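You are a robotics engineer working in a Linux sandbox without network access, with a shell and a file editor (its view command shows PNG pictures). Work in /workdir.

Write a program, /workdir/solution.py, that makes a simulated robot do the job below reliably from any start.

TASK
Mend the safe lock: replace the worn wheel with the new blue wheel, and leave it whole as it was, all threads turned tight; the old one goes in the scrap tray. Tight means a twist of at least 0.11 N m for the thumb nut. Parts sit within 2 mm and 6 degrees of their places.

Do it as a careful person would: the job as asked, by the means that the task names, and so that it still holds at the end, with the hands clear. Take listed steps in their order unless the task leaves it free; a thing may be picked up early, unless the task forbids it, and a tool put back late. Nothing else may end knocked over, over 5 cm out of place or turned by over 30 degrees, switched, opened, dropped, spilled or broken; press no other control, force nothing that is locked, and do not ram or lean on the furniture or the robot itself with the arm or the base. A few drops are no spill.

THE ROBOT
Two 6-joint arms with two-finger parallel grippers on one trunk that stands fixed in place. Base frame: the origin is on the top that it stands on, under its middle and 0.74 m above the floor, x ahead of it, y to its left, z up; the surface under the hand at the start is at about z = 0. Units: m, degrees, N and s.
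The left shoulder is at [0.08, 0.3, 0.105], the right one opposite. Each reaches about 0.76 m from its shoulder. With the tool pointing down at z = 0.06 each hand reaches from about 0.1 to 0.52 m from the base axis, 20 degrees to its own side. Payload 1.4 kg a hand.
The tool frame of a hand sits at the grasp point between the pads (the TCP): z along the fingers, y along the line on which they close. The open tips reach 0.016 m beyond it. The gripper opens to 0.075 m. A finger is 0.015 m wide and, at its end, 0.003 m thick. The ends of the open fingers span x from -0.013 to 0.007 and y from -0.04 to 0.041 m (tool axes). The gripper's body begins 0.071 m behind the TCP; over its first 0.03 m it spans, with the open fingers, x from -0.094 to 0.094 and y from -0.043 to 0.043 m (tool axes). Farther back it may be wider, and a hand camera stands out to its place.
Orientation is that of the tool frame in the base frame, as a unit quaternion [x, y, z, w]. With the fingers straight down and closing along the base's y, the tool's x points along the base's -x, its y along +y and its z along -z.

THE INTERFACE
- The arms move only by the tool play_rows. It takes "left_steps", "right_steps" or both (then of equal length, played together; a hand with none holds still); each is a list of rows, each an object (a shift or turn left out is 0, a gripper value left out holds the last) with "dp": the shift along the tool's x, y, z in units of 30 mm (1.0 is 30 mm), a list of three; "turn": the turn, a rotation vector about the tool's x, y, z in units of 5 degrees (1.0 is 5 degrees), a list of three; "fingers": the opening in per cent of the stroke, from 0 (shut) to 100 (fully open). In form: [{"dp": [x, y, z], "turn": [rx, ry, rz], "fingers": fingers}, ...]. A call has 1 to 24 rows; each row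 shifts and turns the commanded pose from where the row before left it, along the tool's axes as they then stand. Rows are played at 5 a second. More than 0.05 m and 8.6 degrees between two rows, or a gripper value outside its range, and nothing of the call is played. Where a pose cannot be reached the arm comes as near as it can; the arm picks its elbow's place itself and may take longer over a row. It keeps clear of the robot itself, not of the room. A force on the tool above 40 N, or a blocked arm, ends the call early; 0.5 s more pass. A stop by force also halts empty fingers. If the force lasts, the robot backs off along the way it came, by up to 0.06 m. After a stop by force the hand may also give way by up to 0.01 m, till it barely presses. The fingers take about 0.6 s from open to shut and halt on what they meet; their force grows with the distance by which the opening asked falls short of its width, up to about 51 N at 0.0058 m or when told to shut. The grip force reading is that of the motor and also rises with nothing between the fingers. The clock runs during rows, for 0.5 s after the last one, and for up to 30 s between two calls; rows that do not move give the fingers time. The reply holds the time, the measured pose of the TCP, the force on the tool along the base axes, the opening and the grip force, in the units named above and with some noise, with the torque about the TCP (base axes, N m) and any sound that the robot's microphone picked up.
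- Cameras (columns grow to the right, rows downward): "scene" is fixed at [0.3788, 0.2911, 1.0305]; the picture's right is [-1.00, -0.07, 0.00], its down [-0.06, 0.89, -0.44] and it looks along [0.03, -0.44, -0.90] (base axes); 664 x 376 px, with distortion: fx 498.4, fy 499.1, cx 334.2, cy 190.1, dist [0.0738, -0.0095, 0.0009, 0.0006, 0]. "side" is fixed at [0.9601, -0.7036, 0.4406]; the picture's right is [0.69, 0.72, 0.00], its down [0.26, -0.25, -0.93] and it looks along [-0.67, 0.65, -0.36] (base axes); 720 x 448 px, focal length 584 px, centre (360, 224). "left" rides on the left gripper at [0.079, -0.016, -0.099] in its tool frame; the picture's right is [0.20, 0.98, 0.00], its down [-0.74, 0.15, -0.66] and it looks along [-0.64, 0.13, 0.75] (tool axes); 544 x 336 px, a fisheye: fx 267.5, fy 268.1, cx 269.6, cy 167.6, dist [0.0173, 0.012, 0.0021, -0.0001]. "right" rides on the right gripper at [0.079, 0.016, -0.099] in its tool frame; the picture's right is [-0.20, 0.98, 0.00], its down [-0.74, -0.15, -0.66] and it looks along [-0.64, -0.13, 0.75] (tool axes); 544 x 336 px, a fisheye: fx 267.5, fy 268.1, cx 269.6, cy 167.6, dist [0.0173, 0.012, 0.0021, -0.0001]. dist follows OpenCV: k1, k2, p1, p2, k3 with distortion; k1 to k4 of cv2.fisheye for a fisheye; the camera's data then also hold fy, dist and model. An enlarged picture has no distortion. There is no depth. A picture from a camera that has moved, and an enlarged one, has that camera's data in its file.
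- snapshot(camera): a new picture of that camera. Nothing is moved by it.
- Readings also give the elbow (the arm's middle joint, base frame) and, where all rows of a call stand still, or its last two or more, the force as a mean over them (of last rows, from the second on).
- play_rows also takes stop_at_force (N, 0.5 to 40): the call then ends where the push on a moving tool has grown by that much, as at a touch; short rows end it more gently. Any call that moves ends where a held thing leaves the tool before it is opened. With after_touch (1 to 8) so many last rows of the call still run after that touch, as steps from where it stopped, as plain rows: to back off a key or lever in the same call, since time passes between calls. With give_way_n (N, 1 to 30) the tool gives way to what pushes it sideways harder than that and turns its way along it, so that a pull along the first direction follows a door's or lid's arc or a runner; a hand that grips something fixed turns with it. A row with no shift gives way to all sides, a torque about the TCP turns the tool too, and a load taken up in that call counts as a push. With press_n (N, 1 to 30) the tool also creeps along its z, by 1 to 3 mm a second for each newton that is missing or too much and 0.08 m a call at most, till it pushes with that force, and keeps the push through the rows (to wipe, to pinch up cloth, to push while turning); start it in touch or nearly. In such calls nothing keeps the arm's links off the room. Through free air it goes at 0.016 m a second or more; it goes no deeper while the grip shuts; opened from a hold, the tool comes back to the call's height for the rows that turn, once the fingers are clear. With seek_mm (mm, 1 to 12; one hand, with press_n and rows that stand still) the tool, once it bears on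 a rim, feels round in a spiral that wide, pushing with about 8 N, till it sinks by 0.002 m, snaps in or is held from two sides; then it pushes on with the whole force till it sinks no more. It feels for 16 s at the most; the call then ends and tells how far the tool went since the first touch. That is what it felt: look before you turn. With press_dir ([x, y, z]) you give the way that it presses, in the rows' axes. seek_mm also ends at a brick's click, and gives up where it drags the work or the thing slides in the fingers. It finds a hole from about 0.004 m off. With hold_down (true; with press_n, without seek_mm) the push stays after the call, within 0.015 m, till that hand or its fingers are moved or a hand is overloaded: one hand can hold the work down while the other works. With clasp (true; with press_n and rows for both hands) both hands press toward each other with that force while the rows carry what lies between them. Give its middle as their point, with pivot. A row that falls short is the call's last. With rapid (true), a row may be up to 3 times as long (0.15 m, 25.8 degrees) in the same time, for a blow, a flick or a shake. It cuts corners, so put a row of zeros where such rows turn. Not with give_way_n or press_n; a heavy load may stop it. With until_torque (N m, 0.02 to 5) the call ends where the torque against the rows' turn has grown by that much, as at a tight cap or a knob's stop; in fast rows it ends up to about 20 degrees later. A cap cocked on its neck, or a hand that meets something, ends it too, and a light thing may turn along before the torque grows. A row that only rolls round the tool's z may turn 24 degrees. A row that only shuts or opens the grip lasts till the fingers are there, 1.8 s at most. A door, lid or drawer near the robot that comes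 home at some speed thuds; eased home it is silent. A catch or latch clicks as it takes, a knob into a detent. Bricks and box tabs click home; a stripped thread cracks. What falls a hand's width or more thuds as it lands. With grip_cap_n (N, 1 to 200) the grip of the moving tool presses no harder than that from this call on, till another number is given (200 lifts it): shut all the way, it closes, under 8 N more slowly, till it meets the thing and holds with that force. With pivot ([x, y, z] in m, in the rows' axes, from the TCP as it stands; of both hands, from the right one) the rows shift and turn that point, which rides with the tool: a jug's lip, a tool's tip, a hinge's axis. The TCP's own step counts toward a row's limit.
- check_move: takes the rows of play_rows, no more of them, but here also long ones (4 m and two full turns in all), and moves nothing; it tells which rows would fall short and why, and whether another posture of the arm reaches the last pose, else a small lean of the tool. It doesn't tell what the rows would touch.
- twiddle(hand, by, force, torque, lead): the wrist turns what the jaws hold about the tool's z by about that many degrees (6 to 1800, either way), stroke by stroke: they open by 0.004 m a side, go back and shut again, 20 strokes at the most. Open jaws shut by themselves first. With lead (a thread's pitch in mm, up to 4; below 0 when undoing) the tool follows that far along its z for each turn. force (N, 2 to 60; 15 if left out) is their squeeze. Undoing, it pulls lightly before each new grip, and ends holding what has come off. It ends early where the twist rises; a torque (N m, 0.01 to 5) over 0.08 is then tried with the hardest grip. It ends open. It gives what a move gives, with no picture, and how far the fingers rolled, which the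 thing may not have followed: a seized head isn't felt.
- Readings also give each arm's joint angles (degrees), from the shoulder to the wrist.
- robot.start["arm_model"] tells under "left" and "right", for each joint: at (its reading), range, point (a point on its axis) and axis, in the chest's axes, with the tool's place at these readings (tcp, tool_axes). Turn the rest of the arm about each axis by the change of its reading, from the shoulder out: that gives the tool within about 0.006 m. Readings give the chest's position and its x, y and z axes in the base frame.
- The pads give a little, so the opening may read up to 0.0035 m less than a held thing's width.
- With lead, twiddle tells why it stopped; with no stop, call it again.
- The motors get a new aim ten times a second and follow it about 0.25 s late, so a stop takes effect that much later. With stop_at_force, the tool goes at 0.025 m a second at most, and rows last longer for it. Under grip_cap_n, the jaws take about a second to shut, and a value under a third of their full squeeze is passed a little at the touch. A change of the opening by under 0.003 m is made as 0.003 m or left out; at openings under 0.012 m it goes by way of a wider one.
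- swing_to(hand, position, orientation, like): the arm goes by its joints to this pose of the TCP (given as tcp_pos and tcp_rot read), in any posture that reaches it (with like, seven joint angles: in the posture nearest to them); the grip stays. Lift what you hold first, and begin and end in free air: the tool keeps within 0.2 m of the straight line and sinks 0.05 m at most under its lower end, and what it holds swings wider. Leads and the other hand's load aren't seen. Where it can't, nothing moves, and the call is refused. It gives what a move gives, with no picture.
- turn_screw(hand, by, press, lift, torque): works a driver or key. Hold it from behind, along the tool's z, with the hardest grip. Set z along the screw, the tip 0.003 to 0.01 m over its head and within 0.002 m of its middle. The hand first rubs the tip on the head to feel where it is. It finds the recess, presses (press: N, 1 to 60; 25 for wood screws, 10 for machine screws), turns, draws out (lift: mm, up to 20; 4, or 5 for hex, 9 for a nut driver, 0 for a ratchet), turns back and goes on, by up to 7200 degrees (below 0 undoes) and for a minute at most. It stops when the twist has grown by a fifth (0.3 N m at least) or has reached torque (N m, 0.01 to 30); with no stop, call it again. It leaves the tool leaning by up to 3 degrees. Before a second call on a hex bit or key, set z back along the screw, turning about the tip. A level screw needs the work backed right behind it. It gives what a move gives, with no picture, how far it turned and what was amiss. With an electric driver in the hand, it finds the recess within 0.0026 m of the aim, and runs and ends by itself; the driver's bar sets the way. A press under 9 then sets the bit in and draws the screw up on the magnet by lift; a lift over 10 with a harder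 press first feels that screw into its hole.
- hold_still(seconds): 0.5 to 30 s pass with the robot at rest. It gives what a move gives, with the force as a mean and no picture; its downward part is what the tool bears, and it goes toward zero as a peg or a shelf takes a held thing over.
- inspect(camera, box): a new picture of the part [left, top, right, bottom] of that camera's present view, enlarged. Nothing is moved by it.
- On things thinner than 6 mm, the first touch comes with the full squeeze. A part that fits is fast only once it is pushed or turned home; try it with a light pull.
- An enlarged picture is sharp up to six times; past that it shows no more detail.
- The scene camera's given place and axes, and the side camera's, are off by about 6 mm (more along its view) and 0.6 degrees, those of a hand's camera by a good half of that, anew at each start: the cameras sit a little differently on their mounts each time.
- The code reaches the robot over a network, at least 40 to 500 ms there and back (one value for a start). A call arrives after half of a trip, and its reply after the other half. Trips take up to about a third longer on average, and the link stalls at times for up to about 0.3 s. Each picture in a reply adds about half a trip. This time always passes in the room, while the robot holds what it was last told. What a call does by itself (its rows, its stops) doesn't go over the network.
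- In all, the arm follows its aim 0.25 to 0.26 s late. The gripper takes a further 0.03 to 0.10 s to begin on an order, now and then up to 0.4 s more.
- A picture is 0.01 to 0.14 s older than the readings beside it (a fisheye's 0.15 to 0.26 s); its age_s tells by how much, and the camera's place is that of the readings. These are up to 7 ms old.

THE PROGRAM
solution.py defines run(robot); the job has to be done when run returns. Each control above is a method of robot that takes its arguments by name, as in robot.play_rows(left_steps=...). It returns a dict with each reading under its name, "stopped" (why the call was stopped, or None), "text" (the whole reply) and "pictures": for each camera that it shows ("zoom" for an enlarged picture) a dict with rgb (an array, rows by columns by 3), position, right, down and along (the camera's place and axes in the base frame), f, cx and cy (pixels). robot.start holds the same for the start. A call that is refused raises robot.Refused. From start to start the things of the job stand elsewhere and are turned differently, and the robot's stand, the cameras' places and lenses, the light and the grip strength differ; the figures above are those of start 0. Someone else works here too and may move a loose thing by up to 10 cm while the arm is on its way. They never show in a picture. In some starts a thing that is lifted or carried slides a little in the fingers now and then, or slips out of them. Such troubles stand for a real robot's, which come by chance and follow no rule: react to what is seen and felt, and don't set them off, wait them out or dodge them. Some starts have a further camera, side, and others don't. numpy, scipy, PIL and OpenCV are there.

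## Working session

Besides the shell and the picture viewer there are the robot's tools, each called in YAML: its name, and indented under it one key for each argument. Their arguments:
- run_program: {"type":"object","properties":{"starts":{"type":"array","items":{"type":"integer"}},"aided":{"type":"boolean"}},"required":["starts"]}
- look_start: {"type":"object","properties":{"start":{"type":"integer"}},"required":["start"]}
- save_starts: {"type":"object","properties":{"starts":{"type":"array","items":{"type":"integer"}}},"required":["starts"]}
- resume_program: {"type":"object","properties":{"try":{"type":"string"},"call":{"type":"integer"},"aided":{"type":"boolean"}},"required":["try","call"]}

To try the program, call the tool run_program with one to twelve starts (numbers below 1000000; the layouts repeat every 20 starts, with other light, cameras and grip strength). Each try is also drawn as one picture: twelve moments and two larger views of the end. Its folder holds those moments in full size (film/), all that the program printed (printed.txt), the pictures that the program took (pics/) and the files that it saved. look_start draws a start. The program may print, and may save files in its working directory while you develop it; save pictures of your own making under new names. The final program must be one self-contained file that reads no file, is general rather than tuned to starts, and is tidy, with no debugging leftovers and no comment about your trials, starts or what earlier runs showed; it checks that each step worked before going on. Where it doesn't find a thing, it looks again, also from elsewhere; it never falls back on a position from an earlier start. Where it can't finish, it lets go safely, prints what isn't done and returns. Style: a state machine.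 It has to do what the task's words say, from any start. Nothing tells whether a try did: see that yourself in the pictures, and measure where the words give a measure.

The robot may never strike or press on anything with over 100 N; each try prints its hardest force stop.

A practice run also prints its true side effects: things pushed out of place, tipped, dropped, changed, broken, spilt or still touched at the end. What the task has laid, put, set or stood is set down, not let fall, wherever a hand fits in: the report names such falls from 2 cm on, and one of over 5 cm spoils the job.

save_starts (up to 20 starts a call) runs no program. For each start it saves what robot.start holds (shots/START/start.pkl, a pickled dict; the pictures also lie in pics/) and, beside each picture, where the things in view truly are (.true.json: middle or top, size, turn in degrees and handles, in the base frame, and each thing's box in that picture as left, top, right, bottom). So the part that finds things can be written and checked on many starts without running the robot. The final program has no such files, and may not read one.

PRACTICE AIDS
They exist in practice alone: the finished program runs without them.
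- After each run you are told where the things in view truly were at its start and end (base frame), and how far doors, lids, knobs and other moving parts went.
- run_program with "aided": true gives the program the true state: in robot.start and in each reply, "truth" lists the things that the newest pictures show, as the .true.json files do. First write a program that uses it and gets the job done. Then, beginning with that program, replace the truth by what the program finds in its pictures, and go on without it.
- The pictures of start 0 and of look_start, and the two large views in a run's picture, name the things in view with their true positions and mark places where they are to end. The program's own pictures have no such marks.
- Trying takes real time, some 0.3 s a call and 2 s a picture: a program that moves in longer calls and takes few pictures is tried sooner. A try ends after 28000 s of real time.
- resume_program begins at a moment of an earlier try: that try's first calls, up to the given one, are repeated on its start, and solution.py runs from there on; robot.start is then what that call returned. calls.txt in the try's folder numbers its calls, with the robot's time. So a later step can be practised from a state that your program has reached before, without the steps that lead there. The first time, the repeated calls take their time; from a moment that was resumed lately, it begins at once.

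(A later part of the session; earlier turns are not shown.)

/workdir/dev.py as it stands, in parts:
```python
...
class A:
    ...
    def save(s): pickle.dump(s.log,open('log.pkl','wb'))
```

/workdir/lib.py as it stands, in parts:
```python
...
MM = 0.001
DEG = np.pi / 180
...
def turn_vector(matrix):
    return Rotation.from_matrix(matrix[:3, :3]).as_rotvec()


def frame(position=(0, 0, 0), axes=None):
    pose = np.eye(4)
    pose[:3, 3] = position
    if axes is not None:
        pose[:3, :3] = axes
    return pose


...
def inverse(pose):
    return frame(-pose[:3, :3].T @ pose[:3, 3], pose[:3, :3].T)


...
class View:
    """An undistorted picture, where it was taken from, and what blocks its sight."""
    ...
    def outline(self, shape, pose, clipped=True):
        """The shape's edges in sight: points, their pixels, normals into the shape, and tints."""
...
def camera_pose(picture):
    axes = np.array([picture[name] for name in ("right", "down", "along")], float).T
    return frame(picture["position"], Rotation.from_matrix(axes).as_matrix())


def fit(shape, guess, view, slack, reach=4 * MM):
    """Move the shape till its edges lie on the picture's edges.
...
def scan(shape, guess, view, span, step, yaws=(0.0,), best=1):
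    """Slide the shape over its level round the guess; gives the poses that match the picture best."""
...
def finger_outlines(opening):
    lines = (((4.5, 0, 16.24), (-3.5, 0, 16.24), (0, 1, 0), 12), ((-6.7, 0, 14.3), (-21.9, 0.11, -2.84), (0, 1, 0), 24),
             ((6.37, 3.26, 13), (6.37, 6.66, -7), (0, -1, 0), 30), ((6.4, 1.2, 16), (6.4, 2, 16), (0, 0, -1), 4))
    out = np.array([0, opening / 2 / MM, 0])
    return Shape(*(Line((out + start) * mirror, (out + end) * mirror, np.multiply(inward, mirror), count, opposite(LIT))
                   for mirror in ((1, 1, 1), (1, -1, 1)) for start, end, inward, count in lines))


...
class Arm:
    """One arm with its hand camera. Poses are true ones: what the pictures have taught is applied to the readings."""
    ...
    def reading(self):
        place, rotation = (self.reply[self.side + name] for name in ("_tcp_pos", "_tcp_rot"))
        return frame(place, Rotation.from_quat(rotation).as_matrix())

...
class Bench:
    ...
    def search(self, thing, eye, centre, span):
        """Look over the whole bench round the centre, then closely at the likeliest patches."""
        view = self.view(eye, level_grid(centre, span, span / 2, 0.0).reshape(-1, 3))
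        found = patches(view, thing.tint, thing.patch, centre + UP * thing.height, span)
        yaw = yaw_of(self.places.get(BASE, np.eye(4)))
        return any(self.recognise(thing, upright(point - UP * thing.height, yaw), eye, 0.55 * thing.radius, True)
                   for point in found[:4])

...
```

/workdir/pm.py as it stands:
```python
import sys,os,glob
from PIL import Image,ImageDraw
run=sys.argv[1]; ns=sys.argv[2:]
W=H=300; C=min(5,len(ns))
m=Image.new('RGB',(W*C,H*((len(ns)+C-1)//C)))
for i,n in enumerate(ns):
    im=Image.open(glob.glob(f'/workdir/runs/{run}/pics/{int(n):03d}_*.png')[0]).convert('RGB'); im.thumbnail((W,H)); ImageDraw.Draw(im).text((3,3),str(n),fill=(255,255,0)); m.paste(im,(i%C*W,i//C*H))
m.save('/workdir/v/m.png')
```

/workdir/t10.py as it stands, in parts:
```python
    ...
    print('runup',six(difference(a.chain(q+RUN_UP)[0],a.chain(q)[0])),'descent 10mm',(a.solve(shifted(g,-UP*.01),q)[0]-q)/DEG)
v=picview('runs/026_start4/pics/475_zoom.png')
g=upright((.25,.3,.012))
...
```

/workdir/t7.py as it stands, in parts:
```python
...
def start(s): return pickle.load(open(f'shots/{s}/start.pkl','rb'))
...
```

```bash
cd /workdir && cat > t91.py <<'EOF'
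import pickle,json,sys,numpy as np,cv2
from PIL import Image
from lib import *
np.set_printoptions(precision=2,suppress=True,linewidth=150)
def load(f):
    p=json.load(open(f+'.json')); p['rgb']=np.array(Image.open(f+'.png').convert('RGB')); return p
S=pickle.load(open('shots/502/start.pkl','rb'))
class R: start=S
arm=Arm(R,'left'); print(S['left_gripper_width'],arm.mount)
ims=[]
for n in 19,22,26:
    pic=load(f'runs/074_start502/pics/{n:03d}_zoom')
    # zoom direction relative to the nominal mount: take from first
    if n==19:
        rel=inverse(arm.reading()) @ frame(np.array(pic['position'])+(0.13,0,0),camera_pose(pic)[:3,:3]); print(rel)
    view=View(pic,rel); tips=finger_outlines(75*MM)
    im=pic['rgb'].copy()
    for span in 14,:
        guess=scan(tips,np.eye(4),view,span*MM,0.8*MM)[0]
        m=fit(tips,guess,view,(4,4,4,.15,.15,.15),2.5*MM)
        print(n,span,guess[:3,3]/MM,m.pose[:3,3]/MM,turn_vector(m.pose)/DEG,m.share,m.count)
    for pose,c in (np.eye(4),(255,0,0)),(m.pose,(0,255,0)):
        for p in view.outline(tips,pose)[1]: cv2.circle(im,tuple(int(round(v)) for v in p),1,c,-1)
    for sl in (4,4,4,.5,.5,.5),(6,6,8,.15,.15,.15),(6,6,8,1,1,1):
        m2=fit(tips,guess,view,sl,4*MM); m2=fit(tips,m2.pose,view,sl,2.5*MM)
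        print('   ',sl,m2.pose[:3,3]/MM,turn_vector(m2.pose)/DEG,m2.share)
    ims.append(im)
Image.fromarray(np.hstack(ims)).save('v/m.png')
EOF
rm -f v/m.png; python3 t91.py
```

```text
0.075 [[ 0.2  -0.74 -0.64  0.08]
 [ 0.98  0.15  0.13 -0.02]
 [-0.   -0.66  0.75 -0.1 ]
 [ 0.    0.    0.    1.  ]]
[[ 0.2  -0.74 -0.64  0.08]
 [ 0.98  0.15  0.13 -0.02]
 [-0.   -0.66  0.75 -0.1 ]
 [ 0.    0.    0.    1.  ]]
19 14 [-6.  -1.2  0. ] [-3.59 -0.06 -2.12] [-0.02 -0.02 -0.04] 0.4714285714285714 66
    (4, 4, 4, 0.5, 0.5, 0.5) [  1.86   1.37 -11.37] [-0.31 -0.2  -0.33] 1.0
    (6, 6, 8, 0.15, 0.15, 0.15) [  1.93   1.47 -11.45] [-0.1  -0.09 -0.11] 1.0
    (6, 6, 8, 1, 1, 1) [  1.9    1.41 -11.39] [-0.23 -0.27 -0.24] 1.0
22 14 [-6.8 -1.2  0. ] [-4.9  -0.43  0.12] [-0.02 -0.02 -0.04] 0.45 63
    (4, 4, 4, 0.5, 0.5, 0.5) [  1.85   1.36 -11.35] [-0.34 -0.2  -0.34] 1.0
    (6, 6, 8, 0.15, 0.15, 0.15) [  1.93   1.47 -11.44] [-0.12 -0.09 -0.11] 1.0
    (6, 6, 8, 1, 1, 1) [  1.89   1.4  -11.37] [-0.27 -0.24 -0.27] 1.0
26 14 [-6.  -0.4  0. ] [-3.21  0.05 -2.79] [-0.03 -0.02 -0.03] 0.5571428571428572 78
    (4, 4, 4, 0.5, 0.5, 0.5) [-3.16 -0.24 -3.07] [-0.33 -0.35 -0.92] 0.5857142857142857
    (6, 6, 8, 0.15, 0.15, 0.15) [-3.2   0.03 -2.83] [-0.04 -0.04 -0.08] 0.5571428571428572
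    (6, 6, 8, 1, 1, 1) [ 0.6   1.14 -4.23] [ 2.63  0.71 -0.54] 0.48484848484848486
```

View /workdir/v/m.png

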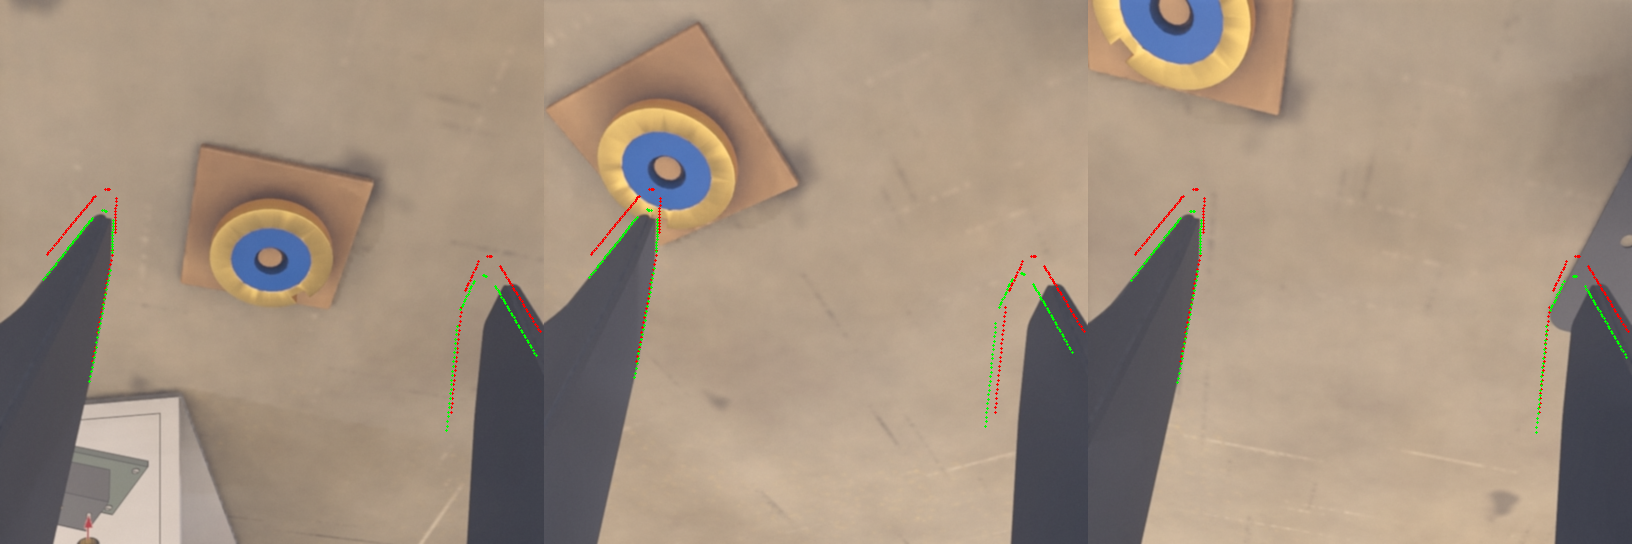

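```bash
cd /workdir && cut -c1-120 runs/074_start506/calls.txt | sed -n '95,175p' | tr '\n' ';'; echo; ls runs/074_start506/pics | grep png | tr '\n' ' ' | sed 's/_zoom.png//g'
```

```text
95 162.6 s play_rows;96 163.8 s play_rows;97 167.3 s play_rows;98 168.6 s play_rows;99 169.6 s play_rows;100 170.7 s play_rows;101 172.1 s play_rows;102 175.2 s play_rows;103 177.4 s play_rows;104 178.6 s play_rows;105 182.1 s play_rows;106 183.3 s play_rows;107 184.4 s play_rows;108 185.6 s play_rows;109 186.8 s play_rows;110 189.9 s play_rows;111 191.9 s play_rows;112 193.2 s play_rows;113 196.7 s play_rows;114 197.9 s play_rows;115 199.0 s play_rows;116 200.2 s play_rows;117 201.5 s play_rows;118 204.5 s play_rows;119 206.6 s play_rows;120 207.8 s play_rows;121 211.3 s play_rows;122 212.5 s play_rows;123 213.6 s play_rows;124 214.6 s play_rows;125 215.7 s play_rows;126 218.8 s play_rows;127 220.8 s play_rows;128 222.1 s play_rows;129 225.5 s play_rows;130 226.8 s play_rows;131 227.8 s play_rows;132 229.0 s play_rows;133 230.3 s play_rows;134 233.4 s play_rows;135 235.5 s play_rows;136 236.8 s play_rows;137 240.4 s play_rows;138 241.7 s play_rows;139 243.3 s play_rows;140 244.6 s play_rows;141 244.9 s inspect;142 245.5 s inspect;143 246.9 s play_rows;144 248.0 s swing_to;145 249.7 s play_rows;146 250.7 s play_rows;147 252.2 s play_rows;148 253.6 s play_rows;149 254.7 s play_rows;150 255.7 s swing_to;151 256.8 s play_rows;152 257.2 s inspect;153 263.0 s inspect;154 266.4 s inspect;155 268.8 s inspect;156 270.2 s play_rows;157 271.3 s play_rows;158 272.4 s swing_to;159 273.5 s play_rows;160 274.6 s swing_to;161 280.2 s play_rows;162 282.0 s play_rows;163 283.0 s play_rows;164 283.3 s inspect;165 284.9 s play_rows;166 285.2 s inspect;167 292.2 s inspect;168 294.8 s inspect;169 296.1 s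 play_rows;170 297.2 s swing_to;171 302.3 s play_rows;172 303.3 s play_rows;173 303.6 s inspect;174 310.7 s inspect;175 311.3 s inspect;
000_left.png 000_right.png 000_scene.png 000_side.png 001 002 003 004 005 009 010 011 012 016 020 024 028 031 044 171 172 183 184 185 186 196 198 199 201 206 207 209 210 218 220 222 223 229 230 231 241 243 244 245 246 247 248 254 255 256 257 258 259 260 270 272 273 274 283 286 287 288 289 290 291 296 297 299 300 301 309 311 312 313 314 315 317 318 319 328 330 331 332 338 339 340 341 346 347 348 349 350 357 358 359 360 361 371 373 374 375 376 377 378 383 384 385 386 396 398 399 400 401 406 407 408 410 411 412 413 418 419 420 430 432 433 434 435 436 437 442 443 444 450 451 452 453 454 455 465 467 468 469 471 472 478 479 480 481 482 483 484 490 491 492 494 495 500 501 502 503 504 505 506 511 512 513 514 515 516 522 523 524 525 526 531 532 533 538 539 549 551 552 553 561 563 564 565 571 572 573 574 575 576 581 582 583 588 589 590 591 592 593 600 601 602 607 608 609 610 611 612 613 614 619 620 623 624 625 626 635 637 638 639 640 641 642 643 648 649 650 660 662 663 664 665 666 667 668 673 674 675 676 677 678 679 680 686 687 688 698 700 701 702 703 712 714 715 716 717 722 723 724 725 735 737 738 739 740 741 
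```

View /workdir/runs/074_start506/film.png

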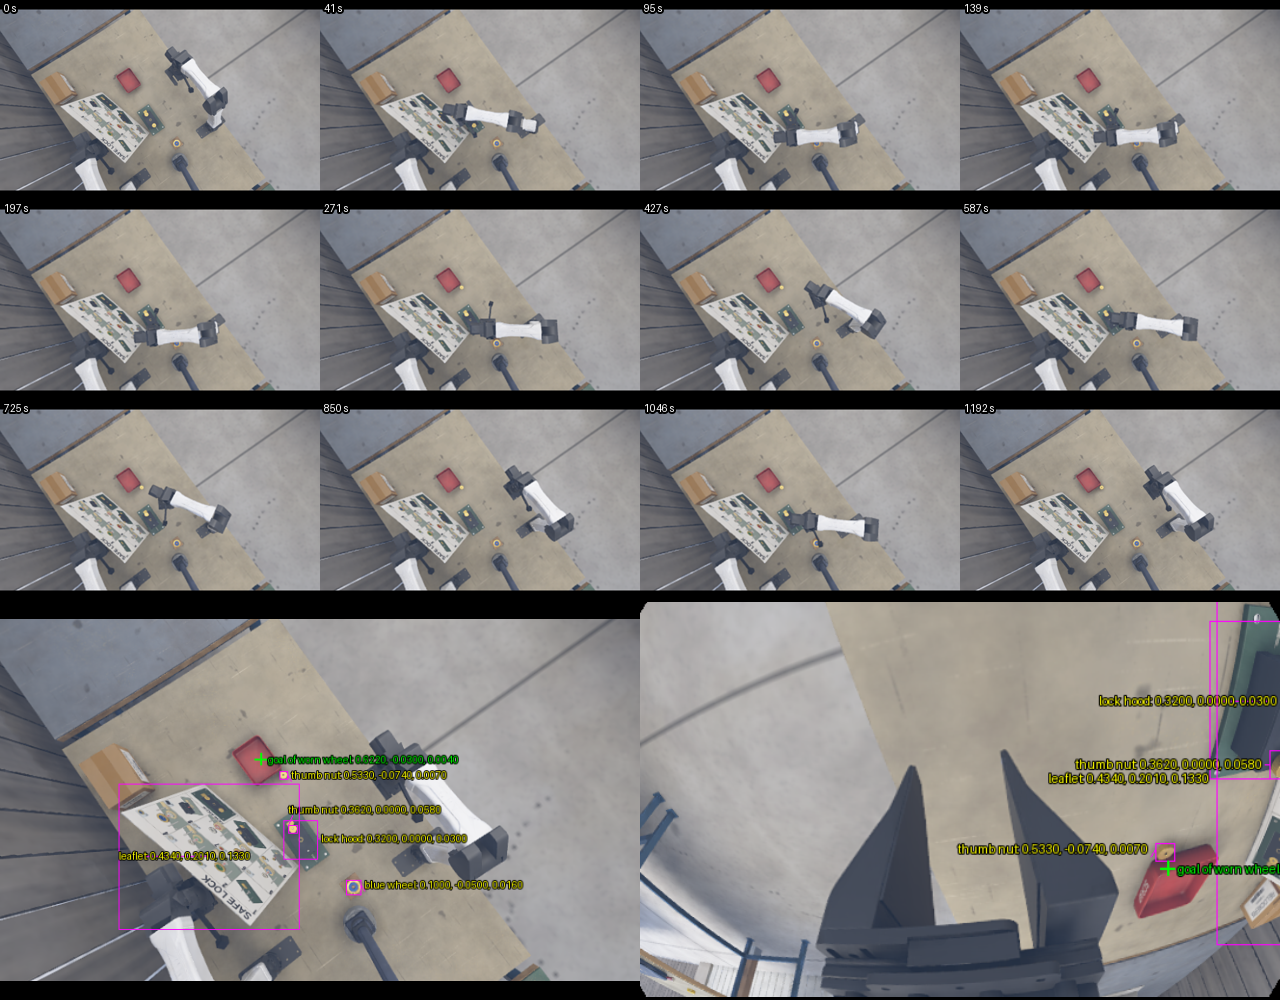

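```bash
cd /workdir && rm -f v/m.png; python3 pm.py 074_start506 171 183 184 185 186 196 198 199 201 206 207 209 210 218 220 222 223 229 230 231 241 243 244 245 246
```

```text
(no output)
```

View /workdir/v/m.png

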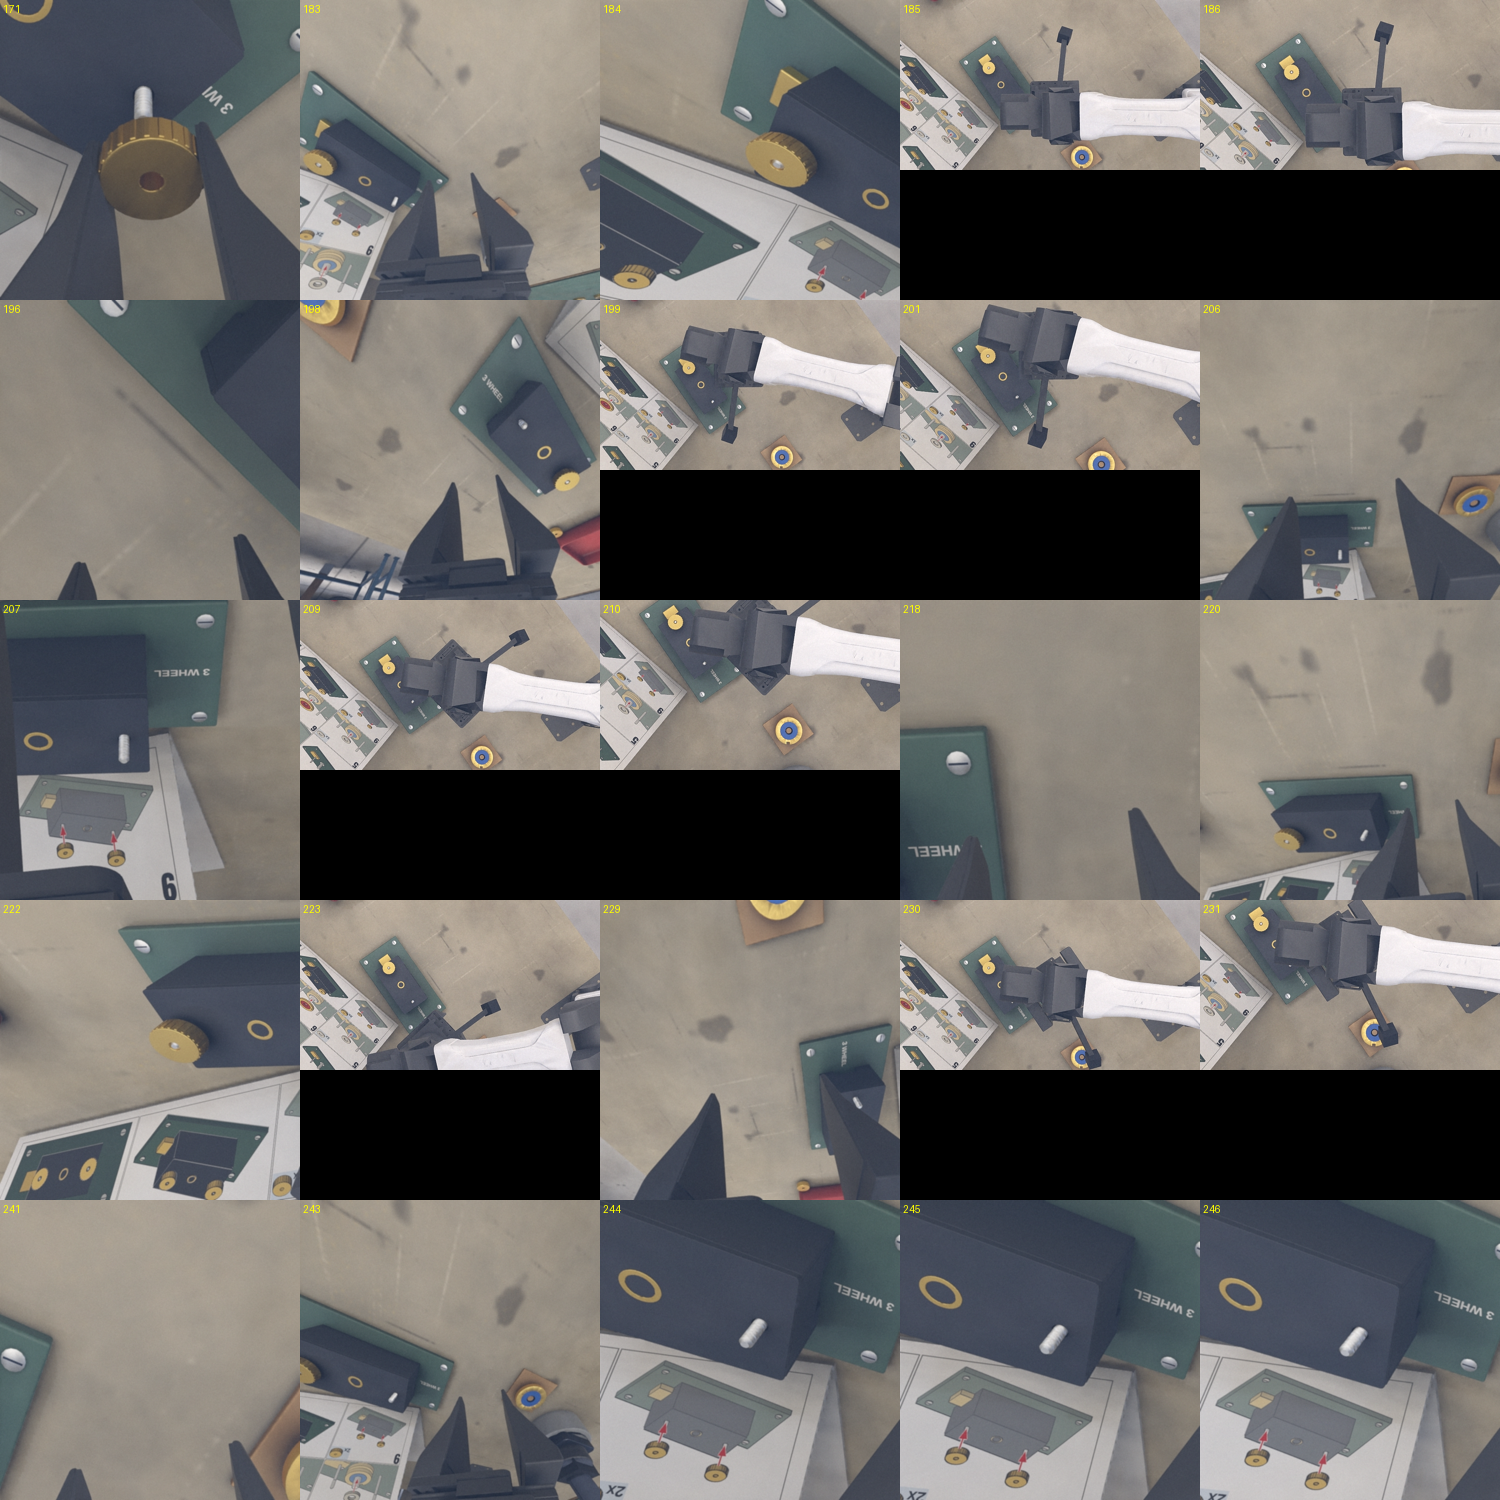

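```bash
cd /workdir && python3 - <<'EOF'
import glob,re,json
C=[l.split() for l in open('runs/074_start506/calls.txt')]
names=[c[3] for c in C]
pics=sorted(int(re.search(r'(\d+)_zoom',f)[1]) for f in glob.glob('runs/074_start506/pics/*_zoom.png'))
ins=[i for i,n in enumerate(names) if n=='inspect']
print(len(pics),len(ins))
out=[]
for k,i in enumerate(ins):
    if names[i+1:i+4]==['play_rows','play_rows','swing_to'] and k<len(pics):
        j=json.load(open(f'runs/074_start506/pics/{pics[k]:03d}_zoom.json')); out.append((pics[k],'scene' if j['position'][2]>0.7 else 'hand'))
print(out)
open('/tmp/hits','w').write(' '.join(str(o[0]) for o in out))
EOF
rm -f v/m.png; python3 pm.py 074_start506 $(cat /tmp/hits)
```

```text
266 266
[(186, 'scene'), (210, 'scene'), (231, 'scene'), (248, 'scene'), (260, 'scene'), (274, 'scene'), (301, 'scene'), (319, 'scene'), (341, 'scene'), (361, 'scene'), (386, 'scene'), (420, 'scene'), (455, 'scene'), (533, 'hand'), (539, 'hand'), (553, 'scene'), (626, 'hand'), (650, 'scene'), (668, 'scene'), (688, 'scene'), (703, 'scene'), (725, 'scene'), (741, 'scene')]
```

View /workdir/v/m.png

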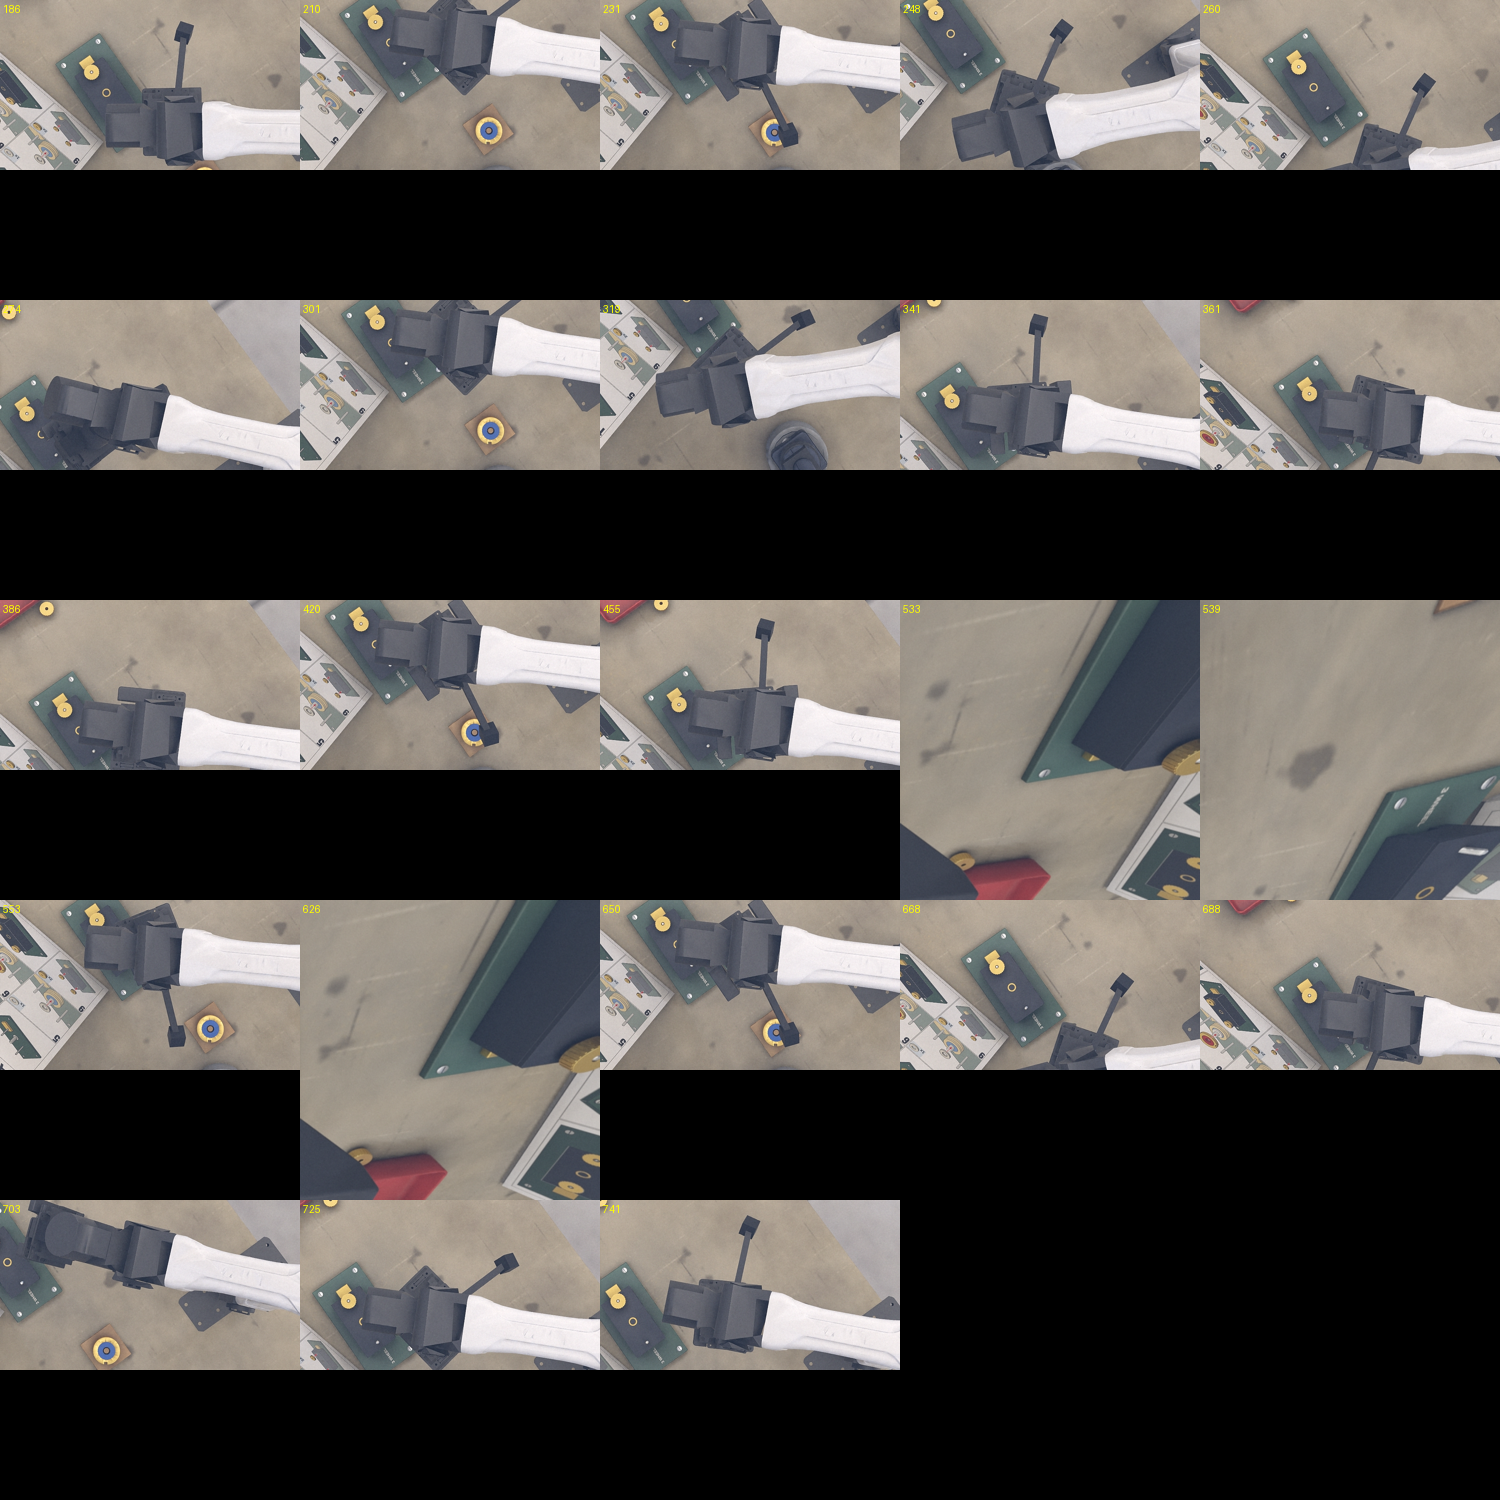

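```bash
cd /workdir && rm -f v/m.png; python3 pm.py 074_start506 531 532 533 538 539 623 624 625 626 635 637 638 639 640 641; for n in 626 635 637; do cat runs/074_start506/pics/${n}_zoom.json; echo; done
```

```text
{"position": [0.1892, -0.2957, 0.2191], "right": [0.2025, 0.9771, 0.0655], "down": [0.7165, -0.1935, 0.6702], "along": [0.6676, -0.0888, -0.7393], "f": 529.6, "cx": -299.9, "cy": 360.2, "age_s": 0.185}
{"position": [0.2585, -0.1083, 0.1013], "right": [-0.7299, 0.6595, 0.1799], "down": [0.1448, -0.1079, 0.9835], "along": [0.6681, 0.7439, -0.0168], "f": 987.8, "cx": 274.4, "cy": 553.6, "age_s": 0.181}
{"position": [0.2584, -0.1084, 0.1012], "right": [-0.73, 0.6593, 0.1799], "down": [0.1451, -0.1076, 0.9835], "along": [0.6679, 0.744, -0.0172], "f": 126.8, "cx": 271.8, "cy": 271.8, "age_s": 0.186}
```

View /workdir/v/m.png

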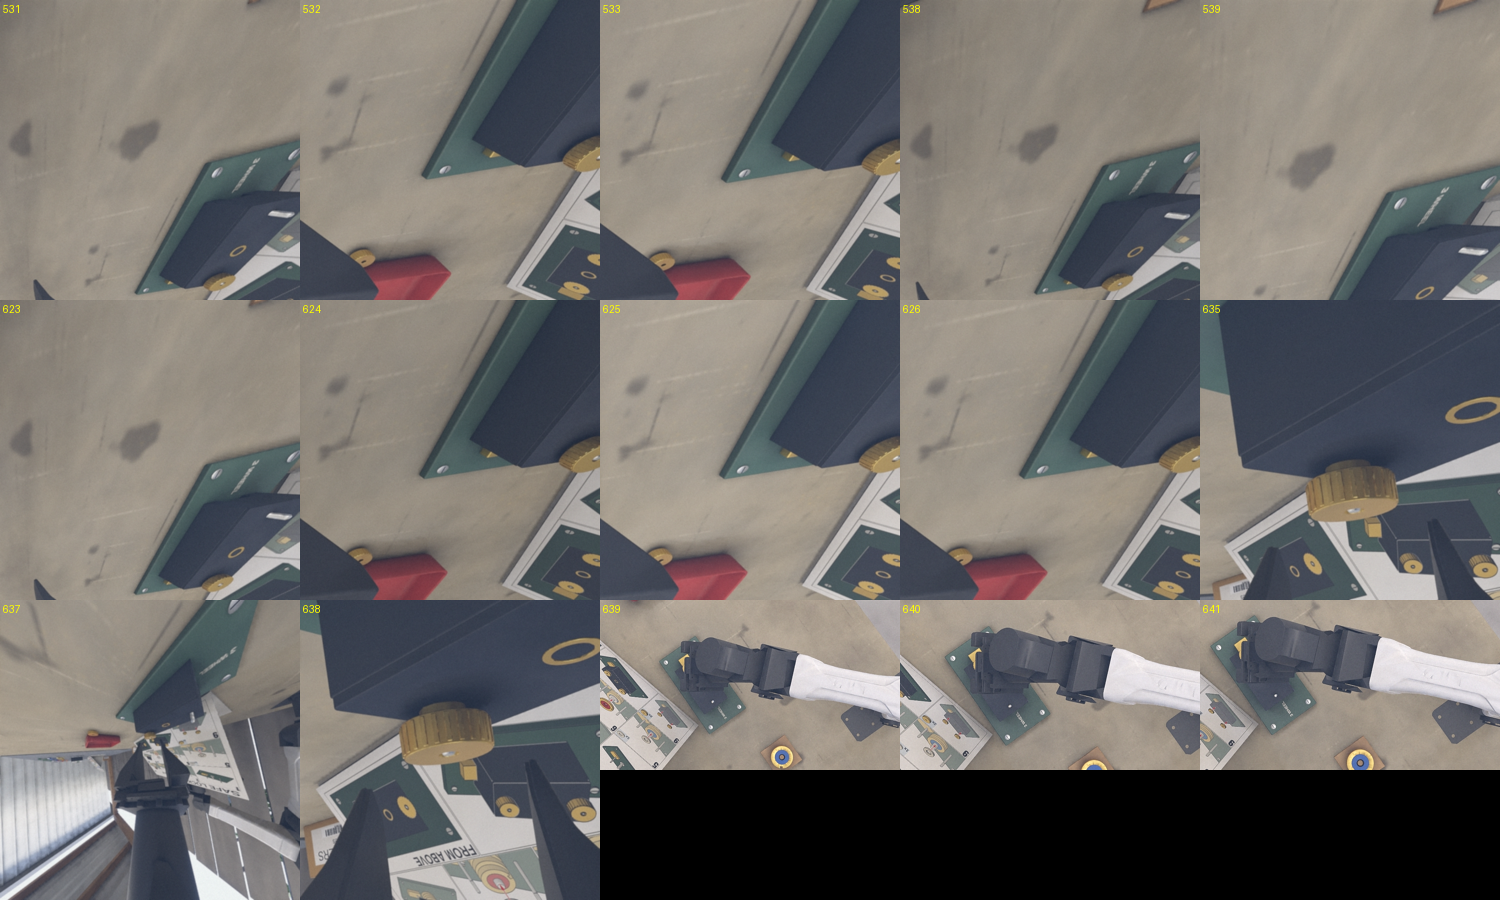

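```bash
cd /workdir && sed -n 1,175p dbg.py; cat exp70.py
```

```text
"""dev wrapper: runs lib.run with logging; pickles the job at each state for resuming."""
import sys,os,pickle,copyreg,time,traceback,functools
os.environ['OMP_NUM_THREADS']=os.environ['OPENBLAS_NUM_THREADS']='1'
sys.path.insert(0,'/workdir')
import numpy as np, cv2
cv2.setNumThreads(1)
import lib
from lib import *
import tools
np.set_printoptions(suppress=True,linewidth=200,precision=1)
THINGS=[*NUTS,HOOD,CAM,SPACER,RED_WHEEL,WORN_WHEEL,NEW_WHEEL,BASE,CLOSED_LOCK,TRAY,STAND,*FALLEN_NUTS,FALLEN_HOOD,*DISCS_ON_RIM]
def thing(i): return THINGS[i]
for c in (Thing,Part,Fallen): copyreg.pickle(c,lambda t:(thing,(THINGS.index(t),)))
def six(d): return np.r_[d[:3]/MM,d[3:]/DEG]
class Proxy:
    def __init__(s,r,n=0): s.r,s.n,s.t,s.truth,s.pic,s.start,s.Refused=r,n,0,[],0,r.start,r.Refused
    def __reduce__(s): return (int,())
    def __getattr__(s,k):
        f=getattr(s.r,k)
        def call(**kw):
            s.n+=1; out=f(**kw); s.t=out.get('t',s.t); s.truth=out.get('truth',s.truth); s.pic+=bool(out.get('pictures'))
            extra={k:v for k,v in out.items() if not k.startswith(('right_','left_','chest','stop','right joints allow','left joints allow')) and k not in('pictures','text','t','truth') and v and 'would fall' not in k}
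            if extra: print('   !',s.n,extra)
            return out
        return call
NOTE=[""]; R=None; FITS=[]; VIEWS=[]
def tru(part=None):
    key={'outer thumb nut':'nut','bolt-side thumb nut':'nut','drive cam':'cam'}.get(part.name,'nut' if 'nut' in part.name else 'hood' if 'hood' in part.name else part.name.replace(' on its rim','').replace('drive ','')) if part else ''
    return ' '.join(f"<{t['name'][:6]} {np.array(t['centre'])*1000} y{t.get('yaw')} t{t.get('tilt')}>" for t in R.truth if 'centre' in t and key in t['name'] and not any(w in t['name'] for w in('box','leaflet')))
def wrap(cls,name,after):
    f=getattr(cls,name)
    @functools.wraps(f)
    def g(self,*a,**k):
        n0=len(FITS); before=after(self,None,None,a,True); out='raised'
        try: out=f(self,*a,**k); return out
        finally: after(self,out,before,a,False,FITS[n0:])
    setattr(cls,name,g)
def best(fits): 
    m=best_of(fits) if fits else None; note,NOTE[0]=NOTE[0],''
    return f'{m.share:.2f}/{m.count}'+(f'x{len(fits)}' if len(fits)>2 else '')+' '+note if m else '-'
def install():
    fit0=lib.fit
    def fit(shape,guess,view,*a):
        m=fit0(shape,guess,view,*a); FITS.append(m); VIEWS[:]=max(VIEWS*(bool(VIEWS) and VIEWS[0][0] is view)+[(view,shape,m.pose,m.count*m.share)],key=lambda x:x[3]),; return m
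    view0=Bench.view; os.makedirs('vw',exist_ok=True)
    def view(b,eye,points,subjects=()):
        v=view0(b,eye,points,subjects); a=b.arm
        pickle.dump(dict(jpg=cv2.imencode('.jpg',v.image.astype(np.uint8),[1,96])[1],f=v.f,centre=v.centre,pose=v.pose,hand=eye is a,subjects=list(subjects),places=b.places,seated=b.seated,held=b.held,in_hand=b.in_hand,mount=a and a.mount,opening=a and a.opening(),state=STATE[0],truth=R.truth),open(f'vw/{R.n}.pkl','wb'))
        return v
    Bench.view=view
    lib.fit=fit
    notch0=lib.notch_turn
    def notch(*a):
        out=notch0(*a); NOTE[0]=f'n{out/DEG:.1f}'; return out
    lib.notch_turn=notch
    def shot(tag):
        if VIEWS:
            v,s,p,_=VIEWS[0]; cv2.imwrite(f'bad_{R.n}_{tag}.jpg',tools.draw(v,(s,p))[...,::-1])
    def lock(b,out,before,a,pre,fits=()):
        if pre: return
        ok=not isinstance(out,str)
        print(f'    lock {best(fits)}',six(difference(out[1],out[0])) if ok else out,*(('held-seat',six(difference(out[1]@b.in_hand,b.seat(b.held)))) if ok and b.held else ()),f'#{R.n}')
        out='' if ok else out
        if out=='raised' or max(m.share for m in fits)<.72: shot('lock')
    def held(b,out,before,a,pre,fits=()):
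        if pre: return b.in_hand
        print(f'    held {best(fits)}',six(difference(b.in_hand,before)),f'#{R.n}')
        if out=='raised' or max(m.share for m in fits)<.7: shot('held')
    def rec(b,out,before,a,pre,fits=()):
        if pre: return
        th=a[0]; p=b.places.get(th)
        print(f'    see {th.name[:9] if not isinstance(th,Fallen) else 'its '+th.name[-4:]} {type(a[2]).__name__[:3]} {out} {best(fits)}',*((p[:3,3]/MM,f'y{yaw_of(p)/DEG:.1f} t{tilt_of(p)/DEG:.0f}','d',six(difference(p,a[1]))[:3]) if out is True else (a[1][:3,3]/MM,)),tru(th),f'#{R.n}')
        if out is not True or max(m.share for m in fits)<.7: shot('see')
    def lower(h,out,before,a,pre,fits=()):
        if pre: return
        b=h.bench; print('    lower',*(('drift',six(h.drift)[[0,1,5]]) if a[1]==7*MM else ()),np.array(a)/MM,'short',out if out=='raised' else round(out/MM,1),'at',b.held_pose()[:3,3]/MM,'F',h.arm.reply[h.arm.side+'_force'])
    def grip(a,out,before,args,pre,fits=()):
        if not pre and (STATE[0] not in('loosen','run_down') or args[0]==CARRYING_GRIP): print('    grip',a.reply[a.side+'_grip_force'],round(a.opening()/MM,1),'tips',carry(a.pose(),(0,0,TIP))/MM,'h',round(heading(a.pose())/DEG),'tilt',round(tilt_of(a.pose())/DEG),'F',a.reply[a.side+'_force'])
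    def free(h,out,before,a,pre,fits=()):
        if pre: return print(f'{h.arm.twist():.2f}',end=' ')
        if out: print('free')
    def unpinch(h,out,before,a,pre,fits=()):
        if pre and STATE[0]=='run_down': print(f'{h.arm.twist():.2f}',end=' ')
        if not pre and STATE[0]=='tighten' and R.truth:
            R.snapshot(camera=h.arm.side); print('YAW',[x['yaw'] for x in R.truth if x['name']=='thumb nut' and x['centre'][2]>.05])
    def friction(a,out,before,args,pre,fits=()):
        if not pre: print('    drag',(a.drag/DEG*10).round(),'droop',(a.droop/DEG*10).round(),'offs',a.offsets[:6]/DEG,a.offsets[6:]/MM)
    def mount(a,out,before,args,pre,fits=()):
        if not pre: print('    mount',best(fits),(out[0]-a.read_mount)[:3,3]/MM)
    for c,n,f in((Bench,'sight_tool',lock),(Bench,'see_held',held),(Bench,'recognise',rec),(Hand,'lower',lower),(Arm,'squeeze',grip),(Hand,'comes_free',free),(Hand,'unpinch_nut',unpinch),(Arm,'find_friction',friction),(Arm,'find_mount',mount)): wrap(c,n,f)
    settle0=Arm.settle; miss0=Arm.joint_miss; LAGS=[]
    def joint_miss(a):
        m=miss0(a); LAGS.append((m,difference(a.pose(),a.goal))); return m
    def settle(a,*args,**k):
        LAGS.clear(); ok=settle0(a,*args,**k)
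        if not ok:
            print('    UNSETTLED',R.n,'q',a.posture/DEG,'droop',a.droop/DEG)
            for m,d in LAGS: print('       lag',m/DEG,'miss',d[:3]/MM)
        return ok
    Arm.settle,Arm.joint_miss=settle,joint_miss
    leaf0=Bench.find_leaflet
    def leaf(b,eye):
        n0=len(FITS); ok=leaf0(b,eye); d=inverse(b.places[BASE])@b.leaflet; print('    leaflet',ok,best(FITS[n0:]),d[:2,3]/MM,round(yaw_of(d)/DEG,1)); return ok
    Bench.find_leaflet=leaf
    hits0=View.hits
    def hits(v,*a):
        h=hits0(v,*a); print('    hits',h.sum(),len(h)); return h
    View.hits=hits
    twist0=Arm.twist
    def twist(a):
        v=twist0(a)
        if STATE[0]=='tighten': print(v,end=',')
        return v
    Arm.twist=twist
STATE=['']
def main(robot,saved=None,stop=None,prepare=None,most=10):
    global R
    install(); R=Proxy(robot); screen=sys.stdout; sys.stdout=open('log.txt','w',buffering=1)
    if saved:
        job,name,R.n=pickle.load(open(saved,'rb')); job.bench.scene.robot=R; reply=R.hold_still(seconds=0.5)
        for a in job.arms: a.robot,a.reply=R,reply
        state=getattr(job,name); job.hand.__dict__.setdefault('drift',np.zeros(6)); job.__dict__.setdefault('astray',False); job.__dict__.setdefault('further_turns',NUTS*2); job.__dict__.setdefault('lost_at',{}); job.hand.__dict__.setdefault('setbacks',0); job.bench.__dict__.setdefault('doubted',[])
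        for a in job.arms: a.limits[ELBOW,0]=LEAST_BEND
        if hasattr(job,'turned'): job.undone=job.turned; job.idle_twists=job.idle_twist; job.__dict__.setdefault('thread',max(job.turned.values()))
    else: job=Job(R); state=job.find_lock
    if prepare: state=prepare(job,R) or state
    os.makedirs('st',exist_ok=True); troubles=Counter()
    while state:
        STATE[0]=name=state.__name__
        if name not in('next_move','step_done'):
            print(f'\n[{name} {job.steps[0][0].name if job.steps else ""}] t={R.t:.0f} call={R.n} cpu={time.process_time():.0f}'.lstrip('\n' if name not in('tighten','check_nut') else ''),flush=True)
            for a in job.arms: a.lens=dict(a.lens,rgb=np.zeros(a.lens['rgb'].shape[:2],bool)); a.reply={k:v for k,v in a.reply.items() if k!='pictures'}
            job.bench.scene.lens=dict(job.bench.scene.lens,rgb=np.zeros(job.bench.scene.lens['rgb'].shape[:2],bool))
            pickle.dump((job,name,R.n),open(f'st/{R.n}.pkl','wb'))
            if stop and stop(job,name): break
        try: state=state()
        except (Trouble,robot.Refused) as t:
            print(f'TROUBLE: {t} (call {R.n})'); troubles[tuple(job.steps[:1])]+=getattr(t,'weight',1)
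            state=job.recover if max(troubles.values())<=most else None
        except Exception: traceback.print_exc(file=sys.stdout); break
    np.set_printoptions(precision=1); print('END t',R.t,'calls',R.n); R.snapshot(camera='scene'); print(tru())
    sys.stdout=screen; L=open('log.txt').read().split('\n')
    print(*[l[:130] for l in L if l.startswith(('TROUBLE','END','Trace'))][-7:],sep='\n')
    return job
"""stress test: drops parts on purpose at random rows"""
import dbg,lib,numpy as np,os,zlib
from lib import *
def go(robot,p=0.4,cap=6,saved=None):
    rng=np.random.default_rng(zlib.crc32(os.path.basename(os.getcwd()).encode())); J=[]; trig=[None]; done=[0]
    play0=Arm.play; hold0=Hand.now_holding
    def now_holding(h,part,pose):
        hold0(h,part,pose); trig[0]=int(rng.integers(5,30)) if rng.random()<p and done[0]<cap else None
    def play(a,aims,opening=None,**o):
        b=J[0].bench
        if b.held and trig[0] is not None and opening is None and dbg.STATE[0] in('pick','loosen','lay_aside','insert','scrap'):
            if len(aims)>trig[0]:
                k=trig[0]; trig[0]=None; done[0]+=1; rows=[]
                for i,aim in enumerate(aims[:min(k+2,24)]):
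                    rows.append(row_between(a.aim,aim)); a.aim=aim
                    if i>=min(k,22): rows[-1]['fingers']=min(100,(b.held.width+6*MM)/FULL_OPENING*100)
                a.reply=a.robot.play_rows(**{a.side+'_steps':rows}); z=b.held_pose()[:3,3]/MM
                a.reply=a.robot.hold_still(seconds=0.5)
                if z[2]>60: a.reply=a.robot.play_rows(**{a.side+'_steps':[{'fingers':0}]})
                a.lose_aim(); print('DROP',b.held.name,dbg.STATE[0],z)
                raise Trouble('injected drop')
            trig[0]-=len(aims)
        return play0(a,aims,opening,**o)
    Arm.play,Hand.now_holding=play,now_holding
    import io,contextlib
    with contextlib.redirect_stdout(io.StringIO()): job=dbg.main(robot,saved=saved,prepare=lambda job,R:J.append(job),most=20)
    print('left',len(job.steps),'drops',done[0])
```

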